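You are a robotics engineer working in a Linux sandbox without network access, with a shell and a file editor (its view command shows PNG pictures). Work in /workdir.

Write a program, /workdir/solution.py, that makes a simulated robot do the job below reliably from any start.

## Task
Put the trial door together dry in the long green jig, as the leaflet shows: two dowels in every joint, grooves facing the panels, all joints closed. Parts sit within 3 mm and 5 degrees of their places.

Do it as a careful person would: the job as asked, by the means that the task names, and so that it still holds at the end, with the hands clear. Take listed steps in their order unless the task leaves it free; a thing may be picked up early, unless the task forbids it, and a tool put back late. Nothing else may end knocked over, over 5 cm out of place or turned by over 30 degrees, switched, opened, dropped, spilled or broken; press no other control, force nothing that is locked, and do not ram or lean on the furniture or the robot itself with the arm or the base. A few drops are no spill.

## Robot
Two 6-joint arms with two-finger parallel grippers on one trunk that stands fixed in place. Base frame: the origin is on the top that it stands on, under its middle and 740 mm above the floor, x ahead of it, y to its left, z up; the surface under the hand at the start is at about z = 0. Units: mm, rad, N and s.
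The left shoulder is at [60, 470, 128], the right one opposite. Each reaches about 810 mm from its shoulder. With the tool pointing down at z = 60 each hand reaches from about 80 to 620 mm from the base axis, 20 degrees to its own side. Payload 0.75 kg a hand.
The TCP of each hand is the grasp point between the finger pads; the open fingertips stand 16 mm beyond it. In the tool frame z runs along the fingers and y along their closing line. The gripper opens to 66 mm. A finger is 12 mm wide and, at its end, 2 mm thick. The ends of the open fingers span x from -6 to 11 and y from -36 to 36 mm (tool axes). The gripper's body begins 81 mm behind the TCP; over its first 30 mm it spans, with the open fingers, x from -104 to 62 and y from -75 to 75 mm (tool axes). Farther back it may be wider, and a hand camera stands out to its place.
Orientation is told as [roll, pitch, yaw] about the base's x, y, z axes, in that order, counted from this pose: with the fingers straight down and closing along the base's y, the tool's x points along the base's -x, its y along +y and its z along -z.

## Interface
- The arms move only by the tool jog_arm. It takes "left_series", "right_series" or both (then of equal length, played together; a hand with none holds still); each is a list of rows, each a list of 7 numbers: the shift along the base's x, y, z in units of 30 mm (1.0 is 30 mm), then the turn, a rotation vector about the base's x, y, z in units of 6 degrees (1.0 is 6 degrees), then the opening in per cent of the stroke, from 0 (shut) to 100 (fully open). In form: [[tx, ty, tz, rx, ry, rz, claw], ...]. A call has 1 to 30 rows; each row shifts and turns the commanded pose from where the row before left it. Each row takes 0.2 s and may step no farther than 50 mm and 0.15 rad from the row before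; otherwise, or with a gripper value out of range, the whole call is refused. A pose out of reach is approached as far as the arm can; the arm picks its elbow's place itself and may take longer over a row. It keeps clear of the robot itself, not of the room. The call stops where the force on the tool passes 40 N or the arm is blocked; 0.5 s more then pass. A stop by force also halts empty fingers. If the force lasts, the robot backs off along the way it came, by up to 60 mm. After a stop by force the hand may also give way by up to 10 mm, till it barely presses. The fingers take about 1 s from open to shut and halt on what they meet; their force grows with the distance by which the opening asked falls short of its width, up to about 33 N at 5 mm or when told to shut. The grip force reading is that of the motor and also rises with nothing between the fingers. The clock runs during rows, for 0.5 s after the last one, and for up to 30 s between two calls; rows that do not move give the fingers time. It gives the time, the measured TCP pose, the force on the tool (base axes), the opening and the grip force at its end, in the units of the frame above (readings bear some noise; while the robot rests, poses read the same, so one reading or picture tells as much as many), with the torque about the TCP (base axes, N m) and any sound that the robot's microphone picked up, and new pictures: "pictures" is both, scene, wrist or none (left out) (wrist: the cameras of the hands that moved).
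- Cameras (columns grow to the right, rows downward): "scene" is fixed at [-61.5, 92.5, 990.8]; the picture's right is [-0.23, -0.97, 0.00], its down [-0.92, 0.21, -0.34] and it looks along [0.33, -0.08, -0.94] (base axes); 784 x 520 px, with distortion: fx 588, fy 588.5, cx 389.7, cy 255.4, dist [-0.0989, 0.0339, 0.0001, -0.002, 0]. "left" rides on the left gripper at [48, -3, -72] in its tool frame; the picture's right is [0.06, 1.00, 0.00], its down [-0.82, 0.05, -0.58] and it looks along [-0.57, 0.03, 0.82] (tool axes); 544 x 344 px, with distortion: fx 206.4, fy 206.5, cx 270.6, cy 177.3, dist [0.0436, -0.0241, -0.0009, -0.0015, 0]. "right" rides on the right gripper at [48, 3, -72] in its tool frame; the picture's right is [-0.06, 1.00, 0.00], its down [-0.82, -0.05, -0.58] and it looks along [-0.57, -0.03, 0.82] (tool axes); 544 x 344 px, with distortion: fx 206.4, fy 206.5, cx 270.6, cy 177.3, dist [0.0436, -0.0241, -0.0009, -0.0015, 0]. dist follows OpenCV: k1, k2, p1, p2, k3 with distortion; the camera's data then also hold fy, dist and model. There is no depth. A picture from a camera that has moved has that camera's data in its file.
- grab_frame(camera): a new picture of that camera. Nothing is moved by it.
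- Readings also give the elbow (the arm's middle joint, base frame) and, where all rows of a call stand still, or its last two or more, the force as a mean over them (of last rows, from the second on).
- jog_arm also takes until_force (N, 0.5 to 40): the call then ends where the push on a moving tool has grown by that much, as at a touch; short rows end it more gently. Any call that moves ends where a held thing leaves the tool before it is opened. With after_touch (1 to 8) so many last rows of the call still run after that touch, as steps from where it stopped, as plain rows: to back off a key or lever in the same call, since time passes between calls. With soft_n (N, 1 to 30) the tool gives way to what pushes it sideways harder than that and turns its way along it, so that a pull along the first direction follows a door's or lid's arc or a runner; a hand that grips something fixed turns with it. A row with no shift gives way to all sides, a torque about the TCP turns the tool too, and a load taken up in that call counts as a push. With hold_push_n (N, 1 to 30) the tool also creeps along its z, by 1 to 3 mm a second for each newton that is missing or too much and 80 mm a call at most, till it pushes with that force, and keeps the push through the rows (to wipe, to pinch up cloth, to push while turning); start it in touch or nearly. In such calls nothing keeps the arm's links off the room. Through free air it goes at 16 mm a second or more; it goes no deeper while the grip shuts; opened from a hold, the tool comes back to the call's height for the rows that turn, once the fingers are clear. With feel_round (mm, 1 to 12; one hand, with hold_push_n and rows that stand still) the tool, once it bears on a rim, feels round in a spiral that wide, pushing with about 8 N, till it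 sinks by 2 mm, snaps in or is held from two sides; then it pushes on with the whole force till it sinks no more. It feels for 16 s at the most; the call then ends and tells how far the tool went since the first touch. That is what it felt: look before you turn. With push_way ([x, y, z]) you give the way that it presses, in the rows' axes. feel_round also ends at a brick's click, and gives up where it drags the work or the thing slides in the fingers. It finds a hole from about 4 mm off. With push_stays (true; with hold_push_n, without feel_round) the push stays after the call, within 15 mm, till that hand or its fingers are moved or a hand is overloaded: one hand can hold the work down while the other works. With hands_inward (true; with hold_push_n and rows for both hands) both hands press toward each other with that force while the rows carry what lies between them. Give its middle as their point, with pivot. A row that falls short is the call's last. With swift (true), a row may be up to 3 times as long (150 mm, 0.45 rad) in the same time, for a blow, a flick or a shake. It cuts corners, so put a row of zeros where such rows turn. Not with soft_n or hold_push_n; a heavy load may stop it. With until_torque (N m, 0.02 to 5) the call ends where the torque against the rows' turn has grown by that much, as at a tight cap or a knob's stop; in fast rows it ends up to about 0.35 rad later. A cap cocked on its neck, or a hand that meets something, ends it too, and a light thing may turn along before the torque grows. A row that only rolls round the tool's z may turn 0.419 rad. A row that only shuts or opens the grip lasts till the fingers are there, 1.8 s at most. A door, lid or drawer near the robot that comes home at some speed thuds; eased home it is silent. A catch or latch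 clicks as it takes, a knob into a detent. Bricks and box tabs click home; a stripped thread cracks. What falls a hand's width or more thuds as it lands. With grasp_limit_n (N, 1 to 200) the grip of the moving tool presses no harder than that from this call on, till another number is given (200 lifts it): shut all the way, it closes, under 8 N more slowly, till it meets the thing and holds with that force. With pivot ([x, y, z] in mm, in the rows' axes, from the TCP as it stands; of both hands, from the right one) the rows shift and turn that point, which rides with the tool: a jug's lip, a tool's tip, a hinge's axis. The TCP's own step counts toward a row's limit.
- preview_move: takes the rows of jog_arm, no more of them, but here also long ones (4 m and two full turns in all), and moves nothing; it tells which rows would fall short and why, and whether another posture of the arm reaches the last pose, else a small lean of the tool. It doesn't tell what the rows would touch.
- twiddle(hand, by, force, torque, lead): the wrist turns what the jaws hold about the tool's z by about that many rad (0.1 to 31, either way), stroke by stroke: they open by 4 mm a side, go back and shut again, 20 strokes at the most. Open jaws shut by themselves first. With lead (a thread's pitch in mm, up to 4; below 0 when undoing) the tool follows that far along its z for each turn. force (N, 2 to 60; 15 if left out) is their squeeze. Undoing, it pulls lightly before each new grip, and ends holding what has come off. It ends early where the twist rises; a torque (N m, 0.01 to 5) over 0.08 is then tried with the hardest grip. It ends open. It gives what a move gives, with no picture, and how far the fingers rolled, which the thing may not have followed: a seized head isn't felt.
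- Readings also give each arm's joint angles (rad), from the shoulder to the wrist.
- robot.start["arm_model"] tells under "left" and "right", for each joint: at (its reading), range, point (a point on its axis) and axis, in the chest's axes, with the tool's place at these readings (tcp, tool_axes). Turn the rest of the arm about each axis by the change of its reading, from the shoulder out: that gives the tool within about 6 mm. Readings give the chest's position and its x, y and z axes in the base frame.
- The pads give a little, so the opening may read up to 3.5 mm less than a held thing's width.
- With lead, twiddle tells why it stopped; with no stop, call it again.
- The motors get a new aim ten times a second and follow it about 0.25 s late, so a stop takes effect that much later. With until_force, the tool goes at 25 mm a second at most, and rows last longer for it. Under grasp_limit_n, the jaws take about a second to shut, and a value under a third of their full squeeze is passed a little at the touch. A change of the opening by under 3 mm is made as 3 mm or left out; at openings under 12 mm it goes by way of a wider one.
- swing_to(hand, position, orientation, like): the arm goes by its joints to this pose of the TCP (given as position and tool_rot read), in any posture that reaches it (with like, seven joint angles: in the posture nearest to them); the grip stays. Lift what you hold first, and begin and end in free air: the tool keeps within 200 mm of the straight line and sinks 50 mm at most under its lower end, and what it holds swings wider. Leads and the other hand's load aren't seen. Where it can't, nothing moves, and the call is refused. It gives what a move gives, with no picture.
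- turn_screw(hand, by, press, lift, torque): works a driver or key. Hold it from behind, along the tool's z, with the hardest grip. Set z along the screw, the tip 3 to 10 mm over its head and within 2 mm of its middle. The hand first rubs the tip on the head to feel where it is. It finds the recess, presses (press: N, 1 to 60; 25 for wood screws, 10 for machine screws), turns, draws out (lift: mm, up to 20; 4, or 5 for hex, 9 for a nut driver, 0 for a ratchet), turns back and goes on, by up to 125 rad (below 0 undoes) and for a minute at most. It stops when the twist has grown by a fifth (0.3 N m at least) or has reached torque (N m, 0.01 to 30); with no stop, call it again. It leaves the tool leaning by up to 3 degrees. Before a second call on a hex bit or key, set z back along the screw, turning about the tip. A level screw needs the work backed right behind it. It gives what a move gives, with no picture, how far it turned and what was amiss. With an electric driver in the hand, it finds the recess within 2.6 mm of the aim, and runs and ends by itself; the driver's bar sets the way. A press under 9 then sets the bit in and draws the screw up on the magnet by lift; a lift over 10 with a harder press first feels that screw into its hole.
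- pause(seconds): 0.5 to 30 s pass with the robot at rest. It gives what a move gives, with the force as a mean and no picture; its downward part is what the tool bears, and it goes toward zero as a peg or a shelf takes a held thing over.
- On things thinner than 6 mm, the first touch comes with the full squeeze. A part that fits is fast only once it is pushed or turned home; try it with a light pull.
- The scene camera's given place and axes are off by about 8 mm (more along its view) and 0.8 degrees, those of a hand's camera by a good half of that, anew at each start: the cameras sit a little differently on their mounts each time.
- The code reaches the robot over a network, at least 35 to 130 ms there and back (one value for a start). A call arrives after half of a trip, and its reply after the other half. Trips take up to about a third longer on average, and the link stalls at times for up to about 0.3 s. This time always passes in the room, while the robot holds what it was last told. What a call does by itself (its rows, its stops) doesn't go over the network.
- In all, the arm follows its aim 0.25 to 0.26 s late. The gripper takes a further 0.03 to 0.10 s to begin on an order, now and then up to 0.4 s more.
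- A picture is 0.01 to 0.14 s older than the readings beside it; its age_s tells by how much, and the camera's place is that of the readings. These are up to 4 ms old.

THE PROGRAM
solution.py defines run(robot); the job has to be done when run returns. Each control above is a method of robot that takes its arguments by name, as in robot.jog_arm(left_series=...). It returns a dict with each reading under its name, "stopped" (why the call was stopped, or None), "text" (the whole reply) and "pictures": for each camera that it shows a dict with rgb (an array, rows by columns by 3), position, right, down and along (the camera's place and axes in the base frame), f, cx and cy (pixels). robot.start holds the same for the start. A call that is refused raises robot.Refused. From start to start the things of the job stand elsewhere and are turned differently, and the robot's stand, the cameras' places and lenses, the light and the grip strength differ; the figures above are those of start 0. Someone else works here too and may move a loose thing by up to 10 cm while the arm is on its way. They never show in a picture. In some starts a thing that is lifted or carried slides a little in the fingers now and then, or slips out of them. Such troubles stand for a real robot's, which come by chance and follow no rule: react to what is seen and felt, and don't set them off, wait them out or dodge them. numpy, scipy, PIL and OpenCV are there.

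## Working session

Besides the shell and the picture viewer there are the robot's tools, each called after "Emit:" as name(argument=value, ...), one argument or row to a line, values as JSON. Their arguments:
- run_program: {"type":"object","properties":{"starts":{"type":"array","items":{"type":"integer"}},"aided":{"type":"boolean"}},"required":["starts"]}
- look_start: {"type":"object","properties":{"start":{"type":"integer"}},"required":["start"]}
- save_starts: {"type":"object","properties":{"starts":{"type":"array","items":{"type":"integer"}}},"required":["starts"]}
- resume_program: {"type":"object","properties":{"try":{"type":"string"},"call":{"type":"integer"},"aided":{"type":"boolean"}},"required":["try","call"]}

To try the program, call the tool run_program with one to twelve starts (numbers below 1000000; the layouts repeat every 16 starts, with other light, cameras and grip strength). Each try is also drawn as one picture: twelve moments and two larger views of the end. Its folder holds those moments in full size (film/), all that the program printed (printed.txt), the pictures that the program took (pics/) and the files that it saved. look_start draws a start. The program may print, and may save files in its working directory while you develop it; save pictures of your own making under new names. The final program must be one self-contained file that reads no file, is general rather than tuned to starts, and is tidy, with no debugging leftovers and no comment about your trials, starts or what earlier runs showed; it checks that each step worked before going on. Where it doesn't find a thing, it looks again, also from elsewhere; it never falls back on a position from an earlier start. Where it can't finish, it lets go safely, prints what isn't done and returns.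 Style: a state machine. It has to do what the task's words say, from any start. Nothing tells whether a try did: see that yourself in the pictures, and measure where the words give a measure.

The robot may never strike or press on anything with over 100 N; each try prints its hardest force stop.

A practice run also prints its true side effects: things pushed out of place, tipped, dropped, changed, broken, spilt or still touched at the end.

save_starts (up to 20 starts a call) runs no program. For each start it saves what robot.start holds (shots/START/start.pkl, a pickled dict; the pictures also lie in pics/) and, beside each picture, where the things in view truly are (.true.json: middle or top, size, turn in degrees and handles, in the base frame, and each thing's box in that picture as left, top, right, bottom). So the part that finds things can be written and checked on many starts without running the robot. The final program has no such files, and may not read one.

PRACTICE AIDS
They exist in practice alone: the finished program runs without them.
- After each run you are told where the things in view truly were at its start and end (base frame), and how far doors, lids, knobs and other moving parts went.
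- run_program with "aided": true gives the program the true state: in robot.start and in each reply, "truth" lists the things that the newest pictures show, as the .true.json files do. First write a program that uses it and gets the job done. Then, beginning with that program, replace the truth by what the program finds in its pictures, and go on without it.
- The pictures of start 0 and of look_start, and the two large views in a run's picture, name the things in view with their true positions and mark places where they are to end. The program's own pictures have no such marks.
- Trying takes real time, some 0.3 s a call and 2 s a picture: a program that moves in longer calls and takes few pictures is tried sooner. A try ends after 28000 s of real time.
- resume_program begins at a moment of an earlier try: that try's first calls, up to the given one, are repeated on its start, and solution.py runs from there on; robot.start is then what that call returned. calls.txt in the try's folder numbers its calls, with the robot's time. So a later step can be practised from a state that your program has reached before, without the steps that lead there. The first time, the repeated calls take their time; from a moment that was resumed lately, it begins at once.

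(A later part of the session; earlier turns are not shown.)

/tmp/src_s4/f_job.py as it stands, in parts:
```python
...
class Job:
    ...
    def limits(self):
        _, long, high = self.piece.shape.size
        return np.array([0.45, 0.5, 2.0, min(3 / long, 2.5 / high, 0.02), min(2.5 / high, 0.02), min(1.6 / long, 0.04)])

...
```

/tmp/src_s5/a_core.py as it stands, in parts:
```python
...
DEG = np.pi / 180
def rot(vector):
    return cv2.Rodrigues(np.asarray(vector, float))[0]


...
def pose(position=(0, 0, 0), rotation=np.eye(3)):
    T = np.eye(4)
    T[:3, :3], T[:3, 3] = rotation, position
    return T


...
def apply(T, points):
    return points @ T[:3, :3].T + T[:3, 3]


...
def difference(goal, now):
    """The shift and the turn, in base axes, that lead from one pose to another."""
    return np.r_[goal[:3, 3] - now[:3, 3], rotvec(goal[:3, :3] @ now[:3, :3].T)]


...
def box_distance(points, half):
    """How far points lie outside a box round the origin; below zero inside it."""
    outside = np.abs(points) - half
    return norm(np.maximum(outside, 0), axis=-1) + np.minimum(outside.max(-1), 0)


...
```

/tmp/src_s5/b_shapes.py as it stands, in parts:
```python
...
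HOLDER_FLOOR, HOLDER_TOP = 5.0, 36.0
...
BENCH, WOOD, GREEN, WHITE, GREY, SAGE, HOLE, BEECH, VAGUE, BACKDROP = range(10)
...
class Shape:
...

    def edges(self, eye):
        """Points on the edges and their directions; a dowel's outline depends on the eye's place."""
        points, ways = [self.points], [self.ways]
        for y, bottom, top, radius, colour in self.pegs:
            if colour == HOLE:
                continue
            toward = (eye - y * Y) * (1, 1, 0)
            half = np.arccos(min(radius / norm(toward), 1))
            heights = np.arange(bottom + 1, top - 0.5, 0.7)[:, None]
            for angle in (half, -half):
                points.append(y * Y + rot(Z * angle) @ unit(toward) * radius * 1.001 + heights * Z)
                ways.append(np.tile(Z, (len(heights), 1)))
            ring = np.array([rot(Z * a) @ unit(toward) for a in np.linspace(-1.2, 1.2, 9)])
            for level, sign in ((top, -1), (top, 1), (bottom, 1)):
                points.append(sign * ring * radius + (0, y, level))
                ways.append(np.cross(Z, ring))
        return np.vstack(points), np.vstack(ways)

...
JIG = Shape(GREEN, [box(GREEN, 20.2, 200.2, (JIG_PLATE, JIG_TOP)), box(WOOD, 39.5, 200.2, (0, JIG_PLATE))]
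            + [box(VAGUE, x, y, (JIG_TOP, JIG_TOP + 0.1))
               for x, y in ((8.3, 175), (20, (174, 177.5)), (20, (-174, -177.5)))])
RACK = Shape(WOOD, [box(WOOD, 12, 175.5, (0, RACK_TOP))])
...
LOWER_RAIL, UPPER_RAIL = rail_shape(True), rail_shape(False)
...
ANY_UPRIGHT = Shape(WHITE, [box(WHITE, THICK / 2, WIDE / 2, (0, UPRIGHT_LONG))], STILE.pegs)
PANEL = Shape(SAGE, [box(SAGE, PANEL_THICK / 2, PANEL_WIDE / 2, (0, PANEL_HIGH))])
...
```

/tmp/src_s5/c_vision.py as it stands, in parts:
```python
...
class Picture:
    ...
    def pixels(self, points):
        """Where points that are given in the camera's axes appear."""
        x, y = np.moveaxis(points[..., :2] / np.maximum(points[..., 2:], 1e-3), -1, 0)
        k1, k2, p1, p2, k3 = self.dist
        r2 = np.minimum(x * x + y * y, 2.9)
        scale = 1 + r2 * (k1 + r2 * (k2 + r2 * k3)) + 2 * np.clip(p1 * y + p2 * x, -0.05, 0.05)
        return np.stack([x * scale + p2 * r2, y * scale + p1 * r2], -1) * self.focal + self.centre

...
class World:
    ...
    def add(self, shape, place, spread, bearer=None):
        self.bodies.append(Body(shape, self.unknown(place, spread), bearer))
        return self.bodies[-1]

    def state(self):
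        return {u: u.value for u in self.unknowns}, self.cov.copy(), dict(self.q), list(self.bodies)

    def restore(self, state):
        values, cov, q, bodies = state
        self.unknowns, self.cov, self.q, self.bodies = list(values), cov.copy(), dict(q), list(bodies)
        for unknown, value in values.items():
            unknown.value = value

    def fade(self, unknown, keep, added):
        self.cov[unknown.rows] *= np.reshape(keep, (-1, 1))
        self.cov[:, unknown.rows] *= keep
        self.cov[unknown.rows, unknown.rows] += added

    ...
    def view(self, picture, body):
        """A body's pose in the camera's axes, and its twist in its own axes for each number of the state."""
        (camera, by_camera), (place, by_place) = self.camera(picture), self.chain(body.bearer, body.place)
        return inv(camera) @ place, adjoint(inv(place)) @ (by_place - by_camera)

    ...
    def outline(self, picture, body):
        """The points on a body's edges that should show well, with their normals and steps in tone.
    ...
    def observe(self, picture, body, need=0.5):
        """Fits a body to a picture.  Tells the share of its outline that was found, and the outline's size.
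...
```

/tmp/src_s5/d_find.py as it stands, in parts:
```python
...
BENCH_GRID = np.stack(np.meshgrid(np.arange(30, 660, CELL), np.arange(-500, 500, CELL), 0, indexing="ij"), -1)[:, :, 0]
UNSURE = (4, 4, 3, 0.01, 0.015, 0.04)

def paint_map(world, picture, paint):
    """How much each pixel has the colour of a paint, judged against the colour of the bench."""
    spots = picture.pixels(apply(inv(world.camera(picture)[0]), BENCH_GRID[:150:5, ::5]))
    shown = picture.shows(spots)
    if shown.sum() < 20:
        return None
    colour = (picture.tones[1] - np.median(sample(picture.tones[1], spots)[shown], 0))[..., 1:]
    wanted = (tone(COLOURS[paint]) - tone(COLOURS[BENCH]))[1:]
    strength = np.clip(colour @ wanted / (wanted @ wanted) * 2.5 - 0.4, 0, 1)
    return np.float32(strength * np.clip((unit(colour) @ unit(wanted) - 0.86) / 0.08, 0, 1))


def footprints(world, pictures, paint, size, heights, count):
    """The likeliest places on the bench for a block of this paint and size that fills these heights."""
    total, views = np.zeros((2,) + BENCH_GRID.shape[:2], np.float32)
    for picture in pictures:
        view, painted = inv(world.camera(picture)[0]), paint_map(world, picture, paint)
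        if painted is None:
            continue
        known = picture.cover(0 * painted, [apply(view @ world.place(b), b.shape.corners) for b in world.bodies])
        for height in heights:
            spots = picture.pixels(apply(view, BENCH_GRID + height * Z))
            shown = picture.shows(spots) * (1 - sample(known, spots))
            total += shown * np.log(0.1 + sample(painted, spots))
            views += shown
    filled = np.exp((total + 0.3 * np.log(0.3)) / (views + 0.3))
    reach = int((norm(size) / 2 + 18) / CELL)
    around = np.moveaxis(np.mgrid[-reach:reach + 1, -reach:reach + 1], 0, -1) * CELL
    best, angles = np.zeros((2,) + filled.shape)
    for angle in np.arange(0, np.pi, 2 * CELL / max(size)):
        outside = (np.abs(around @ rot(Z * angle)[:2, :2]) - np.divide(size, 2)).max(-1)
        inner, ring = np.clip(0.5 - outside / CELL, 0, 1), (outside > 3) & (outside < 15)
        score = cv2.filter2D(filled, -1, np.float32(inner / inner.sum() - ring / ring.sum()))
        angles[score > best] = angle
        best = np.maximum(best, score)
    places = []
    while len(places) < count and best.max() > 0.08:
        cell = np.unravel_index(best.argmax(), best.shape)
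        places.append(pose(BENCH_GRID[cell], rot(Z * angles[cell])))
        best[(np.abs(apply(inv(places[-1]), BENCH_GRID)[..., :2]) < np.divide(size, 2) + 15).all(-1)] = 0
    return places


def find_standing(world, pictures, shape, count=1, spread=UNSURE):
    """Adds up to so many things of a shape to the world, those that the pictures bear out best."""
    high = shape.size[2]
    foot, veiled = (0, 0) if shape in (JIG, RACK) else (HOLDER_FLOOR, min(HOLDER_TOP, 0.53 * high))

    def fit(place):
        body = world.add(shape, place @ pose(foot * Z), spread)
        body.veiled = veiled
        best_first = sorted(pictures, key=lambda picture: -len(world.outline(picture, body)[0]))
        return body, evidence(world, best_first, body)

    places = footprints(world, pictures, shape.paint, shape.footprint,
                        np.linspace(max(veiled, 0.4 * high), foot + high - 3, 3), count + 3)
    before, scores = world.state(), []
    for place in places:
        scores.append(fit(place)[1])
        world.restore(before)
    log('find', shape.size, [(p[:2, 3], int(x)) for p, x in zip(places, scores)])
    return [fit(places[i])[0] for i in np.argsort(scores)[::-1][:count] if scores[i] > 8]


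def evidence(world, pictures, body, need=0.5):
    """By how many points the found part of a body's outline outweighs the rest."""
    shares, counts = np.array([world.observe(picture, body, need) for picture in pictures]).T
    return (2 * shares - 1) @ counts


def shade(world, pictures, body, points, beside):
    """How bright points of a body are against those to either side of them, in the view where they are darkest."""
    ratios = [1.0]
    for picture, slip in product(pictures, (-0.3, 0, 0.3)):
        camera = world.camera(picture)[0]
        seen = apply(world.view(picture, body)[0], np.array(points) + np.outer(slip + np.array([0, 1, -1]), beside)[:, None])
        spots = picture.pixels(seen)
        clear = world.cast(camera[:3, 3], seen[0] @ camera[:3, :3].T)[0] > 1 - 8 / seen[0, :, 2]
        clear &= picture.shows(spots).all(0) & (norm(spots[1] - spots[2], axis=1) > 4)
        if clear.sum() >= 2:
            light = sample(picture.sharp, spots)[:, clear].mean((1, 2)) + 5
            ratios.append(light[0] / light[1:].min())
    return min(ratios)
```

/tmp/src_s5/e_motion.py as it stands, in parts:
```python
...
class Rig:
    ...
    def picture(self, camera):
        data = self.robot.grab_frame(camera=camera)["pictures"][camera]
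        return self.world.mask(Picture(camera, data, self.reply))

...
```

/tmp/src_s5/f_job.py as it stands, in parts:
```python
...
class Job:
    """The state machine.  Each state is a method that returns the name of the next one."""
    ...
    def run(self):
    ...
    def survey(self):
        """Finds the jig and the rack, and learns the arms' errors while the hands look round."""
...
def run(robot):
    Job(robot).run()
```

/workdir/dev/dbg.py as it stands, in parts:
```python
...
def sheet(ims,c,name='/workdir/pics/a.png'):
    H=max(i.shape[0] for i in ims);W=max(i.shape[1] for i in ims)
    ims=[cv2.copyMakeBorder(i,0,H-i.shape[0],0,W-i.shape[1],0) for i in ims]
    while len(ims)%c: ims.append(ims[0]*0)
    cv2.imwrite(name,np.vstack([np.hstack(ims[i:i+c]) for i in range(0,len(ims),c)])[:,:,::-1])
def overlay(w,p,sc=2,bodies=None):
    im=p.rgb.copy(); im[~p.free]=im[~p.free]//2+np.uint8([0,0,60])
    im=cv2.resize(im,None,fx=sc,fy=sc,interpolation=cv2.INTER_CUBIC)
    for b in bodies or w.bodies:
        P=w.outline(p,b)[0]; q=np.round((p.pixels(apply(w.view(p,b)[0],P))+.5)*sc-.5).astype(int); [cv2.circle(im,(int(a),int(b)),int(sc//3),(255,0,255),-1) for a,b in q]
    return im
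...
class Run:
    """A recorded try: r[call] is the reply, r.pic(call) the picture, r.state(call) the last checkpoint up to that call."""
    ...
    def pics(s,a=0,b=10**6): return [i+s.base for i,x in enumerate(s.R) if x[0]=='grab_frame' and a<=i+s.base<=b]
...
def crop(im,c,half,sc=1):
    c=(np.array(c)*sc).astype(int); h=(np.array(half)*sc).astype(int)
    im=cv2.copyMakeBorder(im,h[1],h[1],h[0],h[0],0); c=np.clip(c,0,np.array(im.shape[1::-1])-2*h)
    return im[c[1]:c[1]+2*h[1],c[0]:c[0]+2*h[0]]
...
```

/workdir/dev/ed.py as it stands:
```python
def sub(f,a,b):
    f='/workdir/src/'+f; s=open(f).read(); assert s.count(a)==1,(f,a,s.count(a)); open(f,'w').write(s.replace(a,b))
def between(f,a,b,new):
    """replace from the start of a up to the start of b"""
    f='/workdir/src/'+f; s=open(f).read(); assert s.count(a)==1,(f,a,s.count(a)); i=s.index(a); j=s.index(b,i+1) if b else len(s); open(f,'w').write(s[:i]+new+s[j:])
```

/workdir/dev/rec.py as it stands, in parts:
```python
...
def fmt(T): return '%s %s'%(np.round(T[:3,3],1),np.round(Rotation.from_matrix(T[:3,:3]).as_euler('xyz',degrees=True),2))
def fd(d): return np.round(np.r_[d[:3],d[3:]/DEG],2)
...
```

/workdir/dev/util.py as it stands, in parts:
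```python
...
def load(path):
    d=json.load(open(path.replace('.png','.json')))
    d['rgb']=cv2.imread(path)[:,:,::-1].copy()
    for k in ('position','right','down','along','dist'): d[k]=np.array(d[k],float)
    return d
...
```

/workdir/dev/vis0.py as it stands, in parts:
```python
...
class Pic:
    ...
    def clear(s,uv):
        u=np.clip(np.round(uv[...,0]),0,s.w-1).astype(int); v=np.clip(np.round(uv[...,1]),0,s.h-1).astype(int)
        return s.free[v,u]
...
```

View /workdir/pics/a.png

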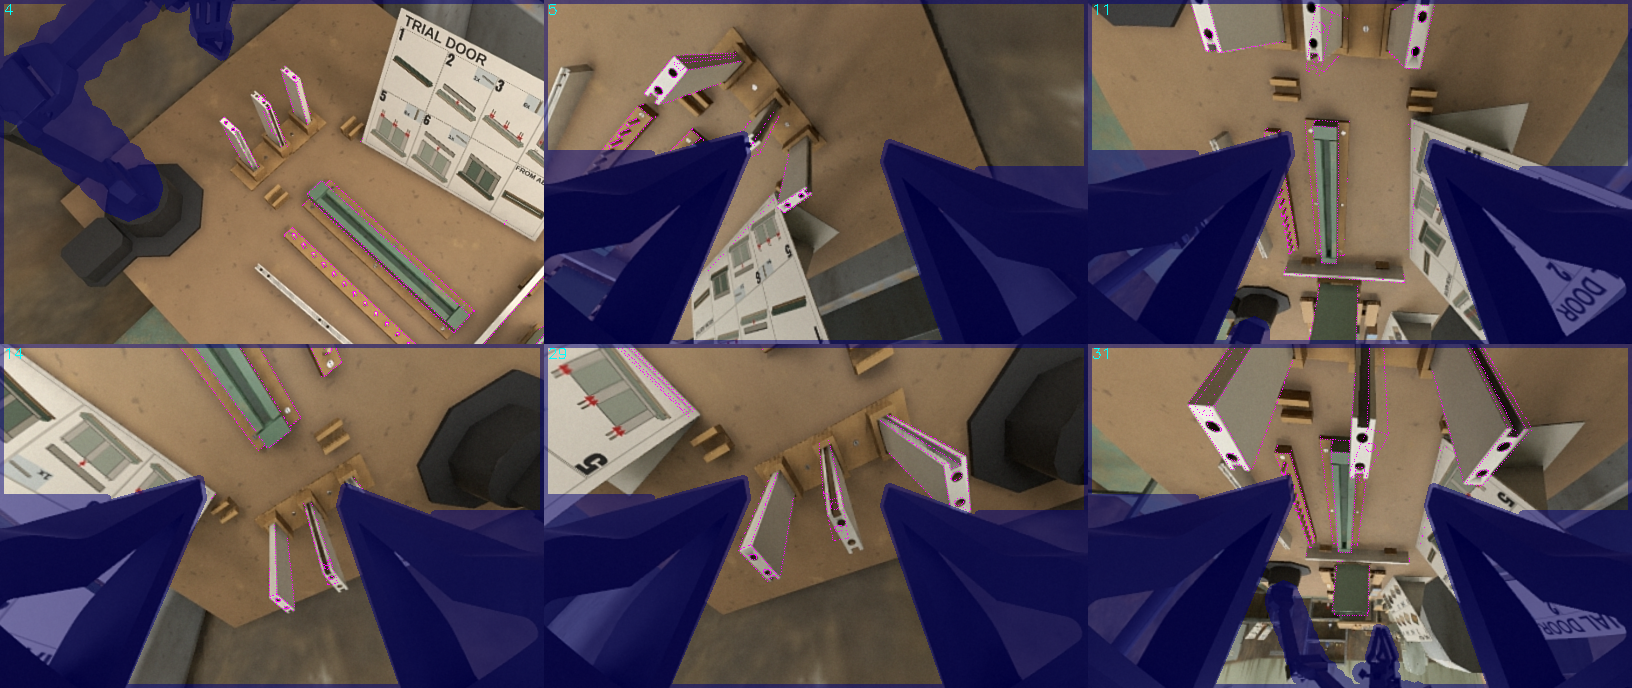

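```bash
cd /workdir && for s in 11 6 1 10; do grep -h 'find \[ 12' runs/027_start$s/log.txt | head -2| sed 's/array//g' | tr -s ' '; done
cat > dev/mkstock.py <<'E'
"""mkstock.py run... : replays the survey and pickles the job as take_stock gets it"""
exec(open('/workdir/dev/dbg.py').read())
def log(*a): pass
def save(*a): pass
class Replay:
    Refused=KeyError
    def __init__(s,r): s.r=r; s.start=r[0]; s.pics=r.pics(); s.n=0
    def grab_frame(s,camera):
        s.n=s.pics.pop(0); assert camera in s.r[s.n]['pictures']; return s.r[s.n]
    def __getattr__(s,k): return lambda **kw: s.r[s.pics[0]]
def stock(name):
    j=Job(Replay(Run(name))); j.survey(); return j
E
cat > /tmp/t.py <<'E'
exec(open('/workdir/dev/mkstock.py').read())
t=time.time(); j=stock('027_start10'); print(time.time()-t,len(j.pictures))
import cProfile,pstats
cProfile.run('find_standing(j.world,j.pictures,ANY_UPRIGHT,3)','/tmp/p'); pstats.Stats('/tmp/p').sort_stats('cumtime').print_stats(12)
E
python3 /tmp/t.py | cut -c1-120 | grep -v '^$'
```

```text
[27] find [ 12. 346. 42.] [(([ 366., -200.]), 688), (([501., 97.]), 245), (([ 555., -200.]), 46), (([ 630., -134.]), -179), (([ 177., -197.]), 68)]
[27] find [ 12. 42. 180.05] [(([267., 388.]), 442), (([417., 382.]), 551), (([336., 382.]), 237), (([ 102., -455.]), -28), (([ 30., -422.]), 4), (([ 66., -431.]), -60)]
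[27] find [ 12. 346. 42.] [(([132., 205.]), 279), (([ 363., -203.]), 677), (([513., 88.]), 113), (([66., 28.]), 10), (([195., 385.]), 16)]
[27] find [ 12. 42. 180.05] [(([264., 382.]), 419), (([411., 379.]), 398), (([201., 181.]), -20), (([ 108., -461.]), -43), (([336., 382.]), 293), (([ 54., 367.]), -32)]
[28] find [ 12. 346. 42.] [(([402., 142.]), 683), (([ 366., -203.]), 696), (([402., -47.]), -61), (([414., 331.]), 112), (([504., 52.]), -67)]
[28] find [ 12. 42. 180.05] [(([273., 382.]), -10), (([420., 379.]), 507), (([342., 379.]), 24), (([ 528., -494.]), -48), (([153., 382.]), -192), (([ 51., 379.]), -40)]
[28] find [ 12. 346. 42.] [(([462., -8.]), 655), (([ 360., -251.]), 658), (([525., -5.]), 130), (([426., 178.]), -82), (([ 495., -194.]), -155)]
[28] find [ 12. 42. 180.05] [(([264., 334.]), 393), (([414., 331.]), 544), (([ 519., -500.]), -73), (([ 90., -452.]), -26), (([138., 358.]), -93), (([ 30., -440.]), -17)]
5.302536487579346 10
Sun Jan  3 11:44:57 2027    /tmp/p
         621432 function calls (618482 primitive calls) in 1.367 seconds
   Ordered by: cumulative time
   List reduced from 270 to 12 due to restriction <12>
   ncalls  tottime  percall  cumtime  percall filename:lineno(function)
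        1    0.000    0.000    1.367    1.367 {built-in method builtins.exec}
        1    0.000    0.000    1.367    1.367 <string>:1(<module>)
        1    0.000    0.000    1.367    1.367 <string>:734(find_standing)
        8    0.000    0.000    1.126    0.141 <string>:739(fit)
        8    0.000    0.000    0.982    0.123 <string>:755(evidence)
       80    0.010    0.000    0.982    0.012 <string>:602(observe)
       30    0.039    0.001    0.544    0.018 <string>:587(search)
      180    0.034    0.000    0.495    0.003 <string>:373(contrast)
      218    0.021    0.000    0.437    0.002 <string>:548(outline)
     9798    0.353    0.000    0.353    0.000 {method 'reduce' of 'numpy.ufunc' objects}
      276    0.028    0.000    0.297    0.001 <string>:326(rise)
        1    0.019    0.019    0.241    0.241 <string>:703(footprints)
```

```bash
cd /workdir && cat > /tmp/t.py <<'E'
exec(open('/workdir/dev/mkstock.py').read())
import os,copy
class P(pickle.Pickler):
    def persistent_id(s,o):
        if isinstance(o,Shape) or (isinstance(o,type) and o.__module__=='__main__'): return next(k for k,v in globals().items() if v is o)
os.makedirs('/tmp/stock',exist_ok=True)
for name in sys.argv[1:]:
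    j=stock(name); extra=[j.rig.picture('left') for _ in range(2)]
    P(open('/tmp/stock/'+name,'wb')).dump((j.world,j.jig,j.pictures,extra))
E
(python3 /tmp/t.py $(cd runs; ls -d 019*; ls -d 027* | head -2) & python3 /tmp/t.py $(cd runs; ls -d 027* | tail -10); wait) 2>&1 | tail -3; ls /tmp/stock | wc -l
cat >> dev/mkstock.py <<'E'
def loadstock(name):
    class U(pickle.Unpickler):
        def persistent_load(s,k): return globals()[k]
    return U(open('/tmp/stock/'+name,'rb')).load()
E
cp /tmp/t.py dev/dumpstock.py
cat > /tmp/t.py <<'E'
exec(open('/workdir/dev/mkstock.py').read())
ims=[]
for name in ('027_start11','027_start1'):
    w,jig,pics,ex=loadstock(name)
    for p in [pics[0],pics[3],pics[5],ex[0]]:
        m=paint_map(w,p,WHITE); s=paint_map(w,p,SAGE); im=p.rgb//2
        if m is not None: im=np.uint8(np.clip(im+m[...,None]*(160,0,160)+s[...,None]*(0,160,0),0,255))
        ims.append(cv2.resize(im,(450,290)))
sheet(ims,4)
E
python3 /tmp/t.py
```

```text
20
```

View /workdir/pics/a.png

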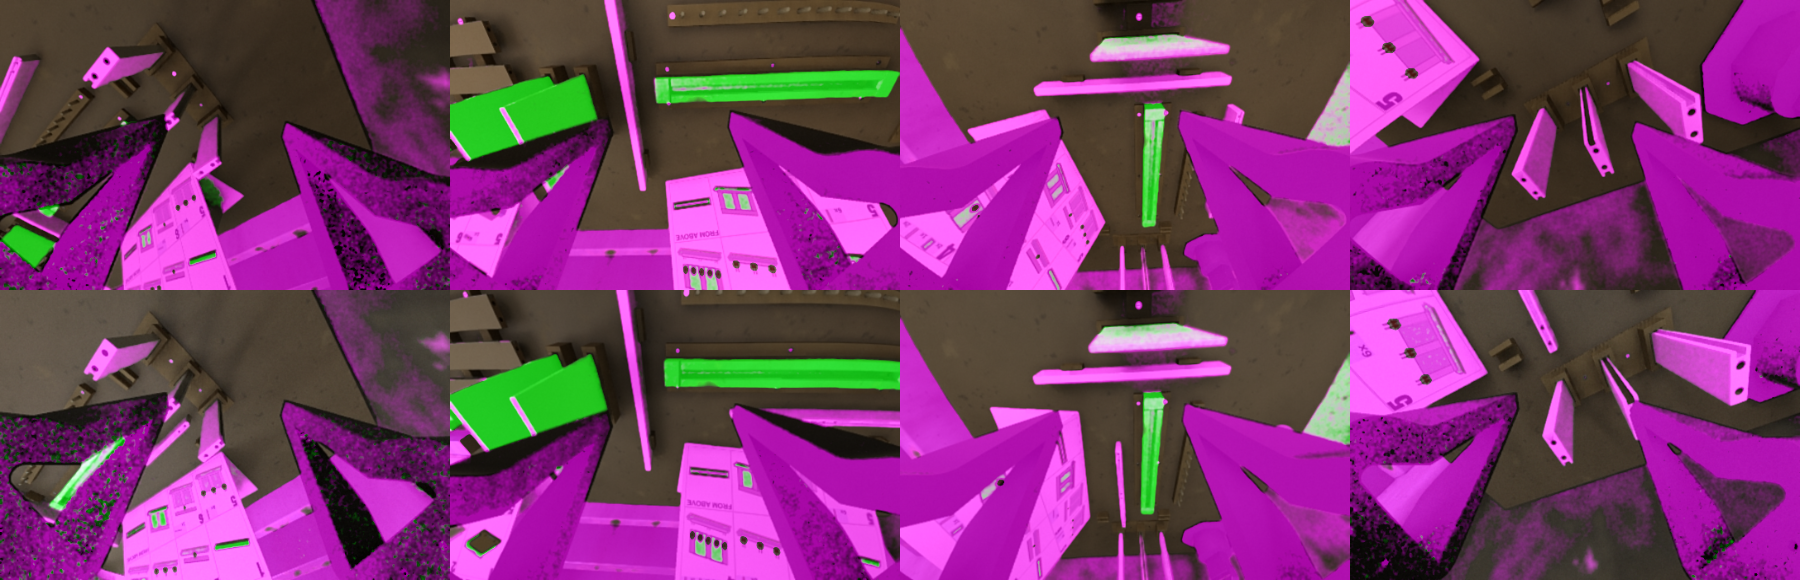

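```bash
cd /workdir && cat > /tmp/e.py <<'E'
exec(open('/workdir/dev/ed.py').read())
between('d_find.py','def find_standing','def evidence','''def find_standing(world, pictures, shape, count=1, spread=UNSURE):
    """Adds up to so many things of a shape to the world, those that the pictures bear out best."""
    high = shape.size[2]
    foot, veiled = (0, 0) if shape in (JIG, RACK) else (HOLDER_FLOOR, min(HOLDER_TOP, 0.53 * high))

    def fit(place, doubt):
        body = world.add(shape, place, doubt)
        body.veiled = veiled
        sizes = [len(world.outline(picture, body)[0]) * world.random.uniform(0.3, 1) for picture in pictures]
        evidence(world, [pictures[k] for k in np.argsort(sizes)[::-1]], body)
        return body

    heights = np.linspace(max(veiled, 0.4 * high), foot + high - 3, 3)
    before, fits, found = world.state(), [], []
    for place, twist in product(footprints(world, pictures, shape, heights, count + 4), (0, 8, -8)):
        body = fit(place @ pose(foot * Z, rot(Z * twist / shape.size[1])), spread)
        place = world.place(body)
        if abs(place[2, 3] - foot) < 7 and place[2, 2] > np.cos(4 * DEG):
            fits.append((evidence(world, pictures, body, need=np.inf), place))
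        world.restore(before)
    for score, place in sorted(fits, key=lambda fit: -fit[0]):
        gaps = [box_distance(apply(inv(world.place(b)) @ place, high / 2 * Z) - b.shape.limits.mean(0), b.shape.size / 2)
                for b in world.bodies]
        if min(gaps, default=np.inf) > 8: log('   fit', shape.size, fmt(place), int(score))
        if len(found) < count and score > 8 and min(gaps, default=np.inf) > 8:
            found.append(fit(place, np.multiply(spread, 0.5)))
    return found


''')
sub('d_find.py','''def footprints(world, pictures, paint, size, heights, count):
    """The likeliest places on the bench for a block of this paint and size that fills these heights."""
    total, views = np.zeros((2,) + BENCH_GRID.shape[:2], np.float32)
''','''def footprints(world, pictures, shape, heights, count):
    """The likeliest places on the bench for a block of a shape's paint and footprint that fills these heights."""
    size, (total, views) = shape.footprint, np.zeros((2,) + BENCH_GRID.shape[:2], np.float32)
''')
sub('d_find.py','paint_map(world, picture, paint)\n        if','paint_map(world, picture, shape.paint)\n        if')
E
python3 /tmp/e.py; cat > /tmp/t.py <<'E'
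exec(open('/workdir/dev/mkstock.py').read())
OUT=[]
def log(*a): OUT.append('%d'%a[3])
for name in sys.argv[1:]:
    w,jig,pics,ex=loadstock(name); r=Run(name); sc=r.pic(r.pics()[0],w); t=time.time()
    w.fade(w.scene,1.0,np.diag(np.square([3,3,3,.003,.003,.003])))
    f=[w.observe(sc,b)[0] for b in w.bodies]
    J=inv(w.place(jig)); s=name[:3]+name[9:]+' %.1f %.1f'%tuple(f)
    for shape,n,pp in ((UPPER_RAIL,2,pics),(ANY_UPRIGHT,3,pics+ex),(PANEL,2,pics)):
        OUT.clear(); B=find_standing(w,pp+[sc],shape,n)
        s+=' | '+' '.join('(%d %d %d)'%(*(J@w.place(b))[:2,3],(np.arctan2(*w.place(b)[1::-1,0])/DEG+45)%180-45) for b in B)+' '+','.join(OUT[:n+1])
    print(s,'%.0fs'%(time.time()-t))
E
cat > dev/par <<'E'
#!/bin/bash
# par script : runs it over all stock files on two cores
export OMP_NUM_THREADS=1 OPENBLAS_NUM_THREADS=1
python3 $1 $(ls /tmp/stock | awk 'NR%2') > /tmp/o1 2>&1 & python3 $1 $(ls /tmp/stock | awk 'NR%2==0') > /tmp/o2 2>&1; wait; cat /tmp/o1 /tmp/o2
E
chmod +x dev/par; cp /tmp/t.py dev/t_stock.py; dev/par dev/t_stock.py
```

```text
0190 0.9 0.9 | (46 -248 91) (44 247 91) 832,288,-170 | (-55 332 1) (18 332 0) (94 334 0) 460,431,319,-13 | (30 -316 91) (28 -369 90) 457,165,-203 21s
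0192 1.0 0.8 | (148 26 5) (46 -249 89) 809,673,-55 | (-55 334 0) (20 333 0) 473,368,-23,-41 | (30 -317 89) (30 -372 88) 428,118,-38 19s
0194 0.9 0.9 | (46 -248 90) (227 -249 89) 762,84,-263 | (-54 334 0) (21 334 0) 451,434,-5,-10 | (30 -316 89) (30 -375 89) 486,154,4 20s
0196 1.0 0.9 | (46 -247 89) (-189 149 -18) 777,389,43 | (-54 333 0) (20 333 0) (95 334 0) 508,379,347,-16 | (29 -317 89) (29 -373 89) 439,155,21 18s
0270 0.9 0.9 | (45 -248 91) (44 247 91) 823,281,-123 | (-55 332 1) (18 332 0) (94 334 0) 473,417,326,-25 | (29 -317 90) (28 -370 90) 468,177,-193 20s
02710 1.0 0.9 | (146 -3 10) (45 -249 89) 792,762,30 | (-56 334 0) (20 334 3) 493,269,-21,-21 | (30 -317 89) (31 -374 89) 453,178,5 20s
02714 1.0 0.9 | (130 -18 14) (45 -247 90) 936,767,-36 | (-55 332 0) (19 331 0) (94 334 0) 484,461,303,0 | (29 -317 90) (29 -371 90) 353,130,-73 21s
0273 1.0 0.9 | (84 87 10) (46 -248 90) 988,737,148 | (-55 333 0) (19 333 4) (95 335 0) 510,494,311,3 | (31 -318 90) (32 -375 90) 430,214,-146 26s
0275 0.9 0.9 | (137 -35 -4) (46 -248 90) 887,820,44 | (-54 334 0) (20 333 0) (95 335 0) 512,465,272,-6 | (31 -318 90) (32 -374 89) 406,205,-127 24s
0278 1.0 0.9 | (98 119 24) (45 -249 89) 1043,782,105 | (-55 334 0) (20 333 0) (95 335 0) 562,517,230,-34 | (30 -318 89) (29 -371 87) 455,43,-10 25s
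0191 0.9 0.9 | (83 100 0) (47 -248 89) 843,786,171 | (-53 335 0) (21 334 0) (97 336 0) 508,437,220,-32 | (31 -317 89) (33 -373 88) 428,203,-149 21s
0193 1.0 0.9 | (84 86 10) (46 -248 90) 975,784,158 | (19 334 0) (-55 333 0) (94 335 0) 485,484,325,7 | (31 -318 90) (31 -372 90) 438,189,98 24s
0195 0.9 0.9 | (138 -34 -4) (46 -248 90) 884,810,46 | (-54 335 0) (20 334 0) (96 335 0) 516,477,277,-2 | (31 -317 90) (33 -374 90) 413,228,-139 23s
0197 1.0 0.9 | (134 -41 10) (45 -247 90) 938,813,98 | (-54 334 0) (20 335 0) (95 335 0) 559,423,288,2 | (29 -315 89) (28 -371 89) 362,128,-50 21s
0271 0.9 0.9 | (84 100 0) (47 -248 89) 932,807,153 | (-53 335 0) (21 334 0) (97 336 0) 507,440,222,-26 | (31 -317 89) (33 -373 88) 444,190,-190 21s
02711 1.0 0.9 | (46 -247 89) (-181 -12 3) 795,134,68 | (-55 334 0) (19 333 2) 553,468,-3,-20 | (30 -317 89) (30 -373 89) 459,212,17 17s
0272 1.0 0.8 | (149 26 5) (46 -248 89) 793,666,-82 | (-54 334 0) (20 333 -1) 492,358,0,-5 | (30 -316 89) (31 -373 88) 437,138,-21 20s
0274 0.9 0.9 | (46 -247 90) (227 -249 90) 762,113,43 | (21 333 0) (-53 334 0) 449,428,-9,-22 | (29 -316 90) (30 -371 89) 504,180,-38 21s
0276 1.0 0.9 | (46 -247 89) (-188 149 -18) 774,380,94 | (-54 334 0) (95 335 0) (20 333 0) 516,364,355,-18 | (29 -316 89) (31 -373 89) 458,158,23 20s
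0279 0.9 0.9 | (45 -246 89) (44 241 89) 808,290,76 | (-56 336 0) (18 335 0) (94 336 0) 536,437,281,-22 | (30 -315 89) (30 -371 89) 540,170,-32 25s
```

```bash
cd /workdir && rm /tmp/stock/019_start[0-6] && cat > /tmp/t.py <<'E'
exec(open('/workdir/dev/mkstock.py').read())
src=open('/workdir/src/d_find.py').read().replace("    places = []\n","    places = []; IM.append(np.uint8(np.clip(np.dstack([filled,filled,filled])*200+best[...,None]*(400,0,0),0,255))[::-1,::-1])\n"); exec(src)
IM=[]
for name in ('027_start4','027_start10','027_start11'):
    w,jig,pics,ex=loadstock(name); r=Run(name); sc=r.pic(r.pics()[0],w)
    w.fade(w.scene,1.0,np.diag(np.square([3,3,3,.003,.003,.003]))); f=[w.observe(sc,b)[0] for b in w.bodies]
    print(fd(difference(w.scene.value,sc.told)), np.sqrt(np.diag(w.cov)[:6])*[1,1,1,57,57,57])
    for shape,n,pp in ((UPPER_RAIL,2,pics),(ANY_UPRIGHT,3,pics+ex)): find_standing(w,pp+[sc],shape,n)
sheet([cv2.resize(i,None,fx=1.7,fy=1.7) for i in IM[::2]+IM[1::2]],3)
E
python3 /tmp/t.py
```

```text
[-0.25 -0.79 -0.77  0.8   0.55  0.71] [5.45 5.8  2.17 0.23 0.22 0.14]
[-7.59 -2.3  -6.38 -0.57  0.07 -0.32] [3.97 3.9  1.26 0.21 0.22 0.14]
[-9.05  8.75 -7.   -0.33 -0.33 -1.03] [4.02 4.24 1.43 0.23 0.22 0.14]
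```

View /workdir/pics/a.png

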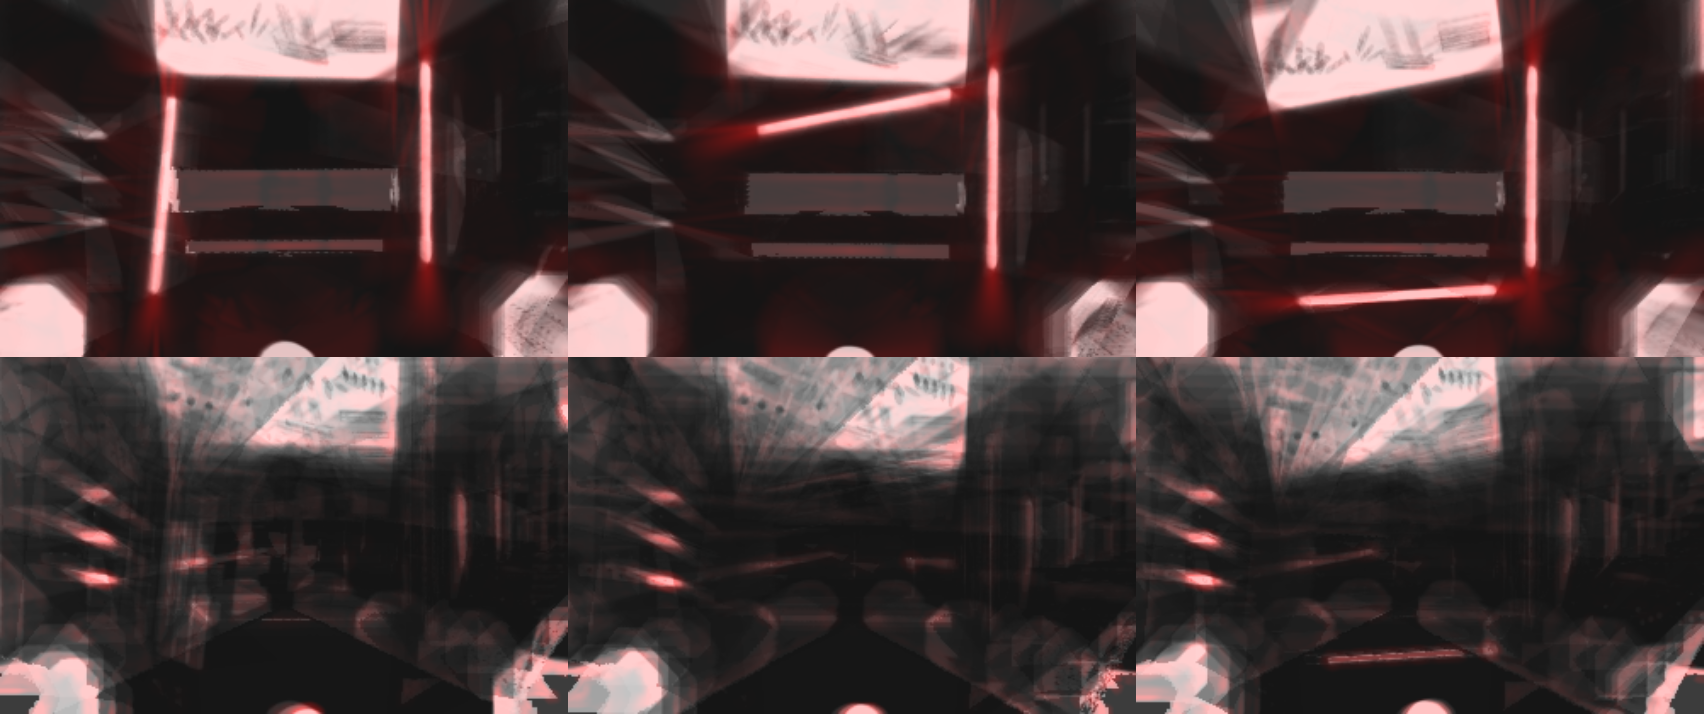

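```bash
cd /workdir && sed -i 's|inner / inner.sum() - ring / ring.sum()|inner / inner.sum() - 1.6 * ring / ring.sum()|; s/best.max() > 0.08/best.max() > 0.02/' src/d_find.py && sed -i 's/((UPPER_RAIL,2,pics),(ANY_UPRIGHT,3,pics+ex),(PANEL,2,pics))/((ANY_UPRIGHT,3,pics+ex),(PANEL,2,pics),(UPPER_RAIL,2,pics+ex))/; s/(%d %d %d)/(%d %d %d %d)/; s/\[:2,3\],(np/[:3,3],(np/' dev/t_stock.py && dev/par dev/t_stock.py
```

```text
0197 1.0 0.9 | (-54 333 6 0) (21 333 6 0) (95 334 6 0) 558,404,279,0 | (29 -316 5 89) 372 | (45 -247 6 89) (134 -41 2 10) 836,735,129 21s
0271 0.9 0.9 | (-53 335 5 0) (21 334 5 -1) (97 336 5 0) 503,442,226,-20 |   | (46 -247 5 89) (84 101 1 0) 803,662,55 24s
02711 1.0 0.9 | (-55 334 6 0) (20 333 6 3) (-187 85 5 3) 552,456,60,31 | (30 -317 8 89) 455 | (46 -248 7 89) (-181 -13 0 3) 827,105,80 16s
0272 1.0 0.8 | (-54 334 6 0) (21 334 7 -1) (95 334 7 -1) 484,360,204,20 | (31 -316 5 88) 442 | (47 -248 5 89) (150 26 1 5) 709,647,37 22s
0274 0.9 0.9 | (21 333 8 3) (-54 334 6 0) (96 335 8 0) 429,406,212,-27 | (29 -316 4 90) (29 -373 4 89) 497,166 | (45 -247 5 90) (-1 218 11 84) 791,273,134 23s
0276 1.0 0.9 | (-54 334 6 0) (20 333 6 0) (-208 88 3 -18) 510,340,29,24 | (29 -316 6 89) (30 -372 4 89) 433,124 | (46 -247 5 89) (-188 148 0 -18) 809,348,71 16s
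0279 0.9 0.9 | (-54 334 6 0) (20 333 7 0) (95 335 7 0) 526,423,253,-26 | (29 -317 5 89) 541 | (45 -248 5 89) (48 242 0 89) 845,98,81 19s
0270 0.9 0.9 | (-55 333 7 1) (18 332 8 0) (94 334 7 0) 467,412,328,-17 | (29 -316 4 90) 458 | (45 -247 5 91) (235 -248 5 91) 849,93,72 20s
02710 1.0 0.9 | (-55 334 5 0) (19 333 7 0) (94 334 5 0) 494,364,275,-25 | (31 -318 6 89) 457,2,-2 | (46 -249 6 89) (146 -4 2 10) 823,743,90 21s
02714 1.0 0.9 | (-55 332 6 0) (20 331 7 4) (94 334 7 0) 481,470,298,4 | (29 -317 4 90) (29 -372 8 90) 361,115 | (130 -18 1 14) (45 -248 7 90) 822,813,52 23s
0273 1.0 0.9 | (-54 333 6 0) (20 333 6 4) (95 335 6 0) 506,481,298,0 | (31 -318 5 90) 432 | (47 -248 5 90) (85 86 0 10) 789,771,84 22s
0275 0.9 0.9 | (-54 334 6 0) (19 333 6 3) (95 335 6 0) 511,466,275,-7 | (31 -318 4 90) 393 | (47 -249 5 90) (138 -35 4 -4) 832,775,92 22s
0278 1.0 0.9 | (-54 334 5 0) (20 334 5 0) (95 335 5 0) 560,518,234,-36 | (29 -317 6 89) 528,-127,-173 | (99 118 0 24) (45 -249 6 89) 867,830,73 22s
```

```bash
cd /workdir && cat > /tmp/t.py <<'E'
exec(open('/workdir/dev/mkstock.py').read())
ims=[]
for name,pl in (('027_start0',pose((46,248,6),rot(Z*np.pi/2))),('027_start11',pose((-181,-12,1),rot(Z*3.5*DEG)))):
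  for shape in (UPPER_RAIL,LOWER_RAIL):
    w,jig,pics,ex=loadstock(name); r=Run(name); sc=r.pic(r.pics()[0],w)
    w.fade(w.scene,1.0,np.diag(np.square([3,3,3,.003,.003,.003]))); f=[w.observe(sc,b)[0] for b in w.bodies]
    pp=[sc]+pics+ex; find_standing(w,pp,ANY_UPRIGHT,3)
    w.bodies=[b for b in w.bodies if w.place(b)[0,3]>200]
    b=w.add(shape,w.place(jig)@pl,UNSURE); b.veiled=22
    for p in pp:
        s,n=w.observe(p,b); print('%.2f/%d'%(s,n),end=' ')
        if n>60 and shape is UPPER_RAIL and len(ims)<6: ims.append(crop(overlay(w,p,2,[b]),p.pixels(apply(w.view(p,b)[0],w.outline(p,b)[0])).mean(0),(130,100),2))
    print(fmt(inv(w.place(jig))@w.place(b)))
sheet(ims,3)
E
python3 /tmp/t.py
```

```text
0.51/134 0.53/88 0.00/0 0.78/180 0.18/11 0.83/185 0.55/55 0.47/185 0.00/0 0.61/119 0.00/0 0.03/116 0.00/116 [ 45.4 242.5   5.3] [-0.43 -0.09 90.07]
0.99/89 0.50/20 0.00/0 0.87/215 0.00/0 0.94/83 0.60/55 0.83/76 0.00/0 0.74/210 0.00/0 0.05/209 0.00/209 [ 45.6 248.4   7.4] [-0.12 -1.08 90.07]
1.00/59 0.92/51 0.00/0 0.00/0 0.00/0 0.93/27 0.89/18 0.00/0 0.00/0 0.00/0 0.00/0 0.00/0 0.00/0 [-181.1  -12.4    0.3] [-0.05  0.21  3.85]
1.00/107 0.80/110 0.00/0 0.00/0 0.00/0 0.00/0 0.00/0 0.00/0 0.00/0 0.00/0 0.00/0 0.00/0 0.00/0 [-180.9  -12.3    0.4] [-0.   -0.09  3.84]
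```

View /workdir/pics/a.png

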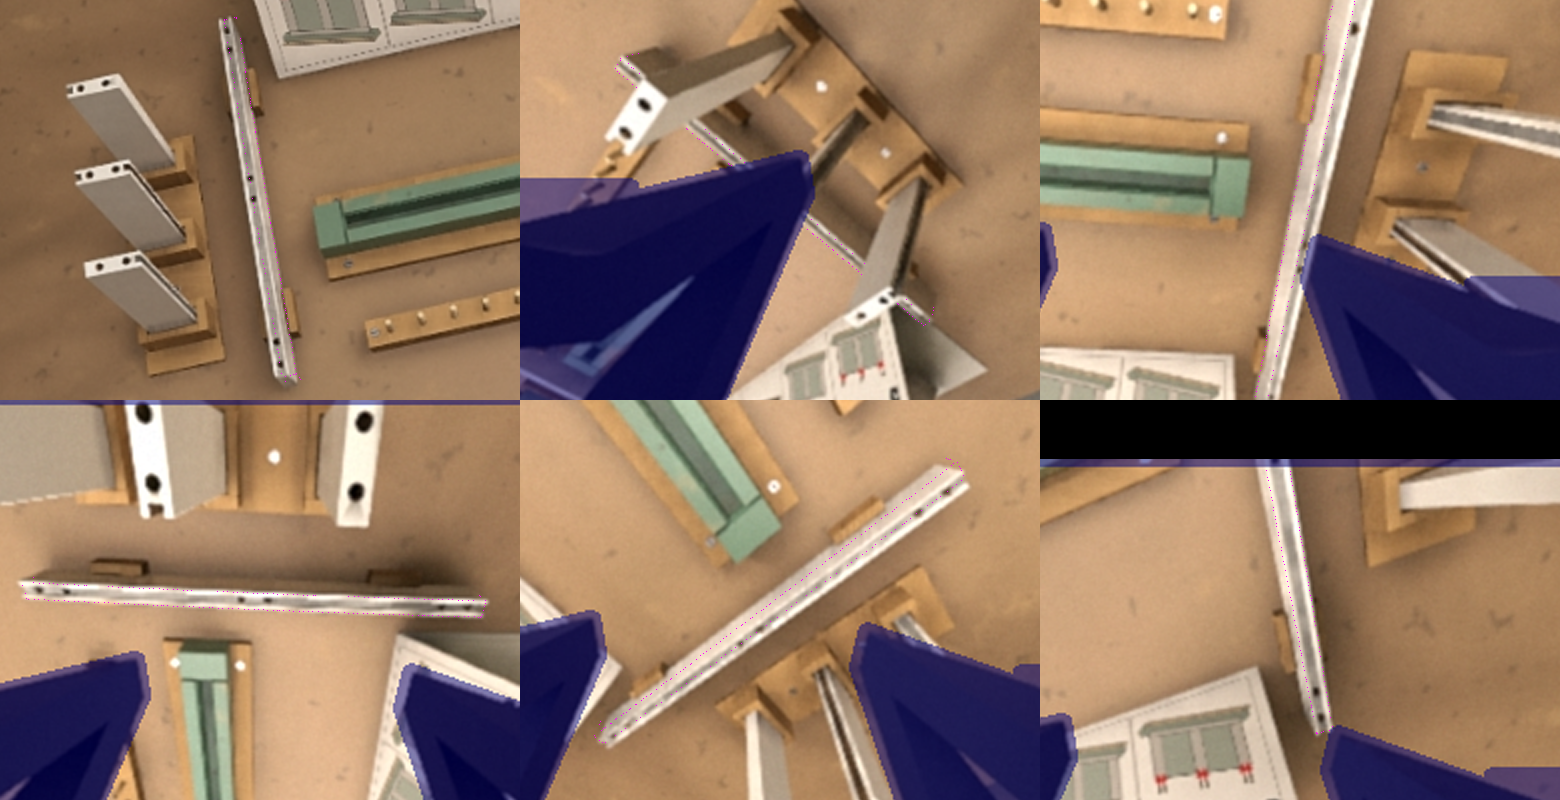

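```bash
cd /workdir && cat > /tmp/e.py <<'E'
exec(open('/workdir/dev/ed.py').read())
between('d_find.py','def find_standing','def shade','''def find_standing(world, pictures, shapes, count=1, spread=UNSURE):
    """Adds up to so many things of like shapes to the world, those that the pictures bear out best."""
    _, long, high = shapes[0].size
    foot, veiled = (0, 0) if shapes[0] in (JIG, RACK) else (HOLDER_FLOOR, min(HOLDER_TOP, 0.53 * high))

    def fit(shape, place, doubt):
        body = world.add(shape, place, doubt)
        body.veiled = veiled
        sizes = [len(world.outline(picture, body)[0]) * world.random.uniform(0.3, 1) for picture in pictures]
        agreement(world, [pictures[k] for k in np.argsort(sizes)[::-1]], body)
        return body

    heights = np.linspace(max(veiled, 0.4 * high), foot + high - 3, 3)
    guesses = footprints(world, pictures, shapes[0], heights, count + 4)
    before, fits, found = world.state(), [], []
    for guess, shape, twist in product(guesses, shapes, (0, 8, -8)):
        body = fit(shape, guess @ pose(foot * Z, rot(Z * twist / long)), spread)
        place = world.place(body)
        if abs(place[2, 3] - foot) < 9 and place[2, 2] > np.cos(4 * DEG):
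            fits.append((agreement(world, pictures, body, need=np.inf), shape, place))
        world.restore(before)
    for score, shape, place in sorted(fits, key=lambda fit: -fit[0]):
        vacant = all(b.shape.distance(apply(inv(world.place(b)) @ place, high / 2 * Z)) > 8 for b in world.bodies)
        if vacant: log('   fit', shape.size, fmt(place), int(score * 100))
        if vacant and score > 0.5 and len(found) < count:
            found.append(fit(shape, place, np.multiply(spread, 0.25)))
    return found


def agreement(world, pictures, body, need=0.5):
    """The share of a body's outline that the pictures show, marked down if little of it is in view."""
    shares, counts = np.array([world.observe(picture, body, need) for picture in pictures]).T
    return shares @ counts / (counts.sum() + 20)


''')
sub('b_shapes.py','''    def edges(self, eye):''','''    def distance(self, points):
        return box_distance(points - self.limits.mean(0), self.size / 2)

    def edges(self, eye):''')
sub('d_find.py','1.6 * ring','1.2 * ring')
E
python3 /tmp/e.py; python3 - <<'E'
s=open('/workdir/dev/t_stock.py').read()
s=s.replace("t=time.time()\n","t=time.time(); ex=[r.pic(n,w) for n in r.pics()[17:19]]\n").replace("((ANY_UPRIGHT,3,pics+ex),(PANEL,2,pics),(UPPER_RAIL,2,pics+ex))","(([ANY_UPRIGHT],3,pics),([PANEL],2,pics),([UPPER_RAIL,LOWER_RAIL],2,pics+ex))")
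open('/workdir/dev/t_stock.py','w').write(s)
E
dev/par dev/t_stock.py
```

```text
0197 1.0 0.9 | (95 334 6 0) (-54 333 6 0) (20 333 6 0) 92,89,85,33 | (28 -316 6 89) (27 -371 5 89) 77,64,35 | (44 -247 6 89) (133 -41 2 10) 96,94,56 44s
0271 0.9 0.9 | (97 336 5 0) (21 334 5 -1) (-53 335 5 0) 91,90,87,31 | (31 -317 6 89) (33 -372 8 88) 80,69,22 | (47 -248 6 89) (84 101 0 0) 96,96,54 50s
02711 1.0 0.9 | (95 335 5 0) (-54 334 5 0) (-187 85 5 3) 92,89,64,53 | (30 -317 8 89) (31 -374 7 89) 84,67,29 | (46 -248 7 89) (-181 -13 0 3) 97,82,54 37s
0272 1.0 0.8 | (95 334 7 -1) (21 334 6 0) (-54 334 6 0) 91,86,85,29 | (31 -316 5 88) (31 -368 8 88) 85,67,41 | (47 -248 5 89) (150 26 1 5) 95,95,52 44s
0274 0.9 0.9 | (96 335 7 0) (21 333 8 0) (-53 334 7 0) 87,85,82,25 | (29 -316 4 90) (30 -373 7 89) 86,69,29 | (46 -247 4 90) (-6 217 1 84) 96,92,68 47s
0276 1.0 0.9 | (95 334 6 0) (-54 334 6 0) (-207 88 3 -19) 90,87,53,52 | (30 -316 5 89) (30 -373 6 89) 83,63,33 | (46 -247 4 89) (-188 148 0 -18) 96,93,54 36s
0279 0.9 0.9 | (95 335 7 0) (20 333 7 0) (-54 334 6 0) 91,90,86,25 | (29 -317 5 89) (30 -375 7 89) 86,68,41 | (46 -248 5 89) (46 248 7 89) 96,89,55 48s
0270 0.9 0.9 | (94 334 7 0) (18 332 8 0) (-55 333 7 1) 89,87,83,27 | (30 -317 4 90) (30 -373 7 90) 75,68,29 | (46 -248 5 91) (45 248 7 91) 96,88,52 47s
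02710 1.0 0.9 | (94 334 5 0) (-55 334 5 0) (19 333 7 0) 91,84,80,31 | (31 -317 6 89) (32 -374 7 89) 84,69,36 | (47 -249 6 89) (146 -4 4 11) 94,91,54 46s
02714 1.0 0.9 | (94 334 6 0) (-55 333 6 0) (19 332 7 0) 88,86,85,27 | (29 -317 4 90) (29 -371 5 90) 75,62,32 | (45 -248 7 90) (130 -18 2 14) 95,90,51 50s
0273 1.0 0.9 | (96 335 6 0) (20 333 6 0) (-54 333 6 0) 92,87,84,38 | (31 -318 5 90) (31 -373 8 90) 79,70,38 | (47 -249 5 90) (85 86 1 10) 96,96,56 52s
0275 0.9 0.9 | (95 335 6 0) (20 334 6 0) (-54 334 6 0) 90,89,89,25 | (30 -318 4 90) (32 -374 7 88) 76,66,38 | (138 -35 3 -4) (47 -248 5 90) 96,96,53 45s
0278 1.0 0.9 | (95 335 5 0) (-54 335 5 0) (20 334 5 0) 92,89,87,24 | (30 -317 7 89) (29 -372 7 87) 84,59,44 | (98 119 0 24) (46 -249 6 89) 96,96,61 47s
```

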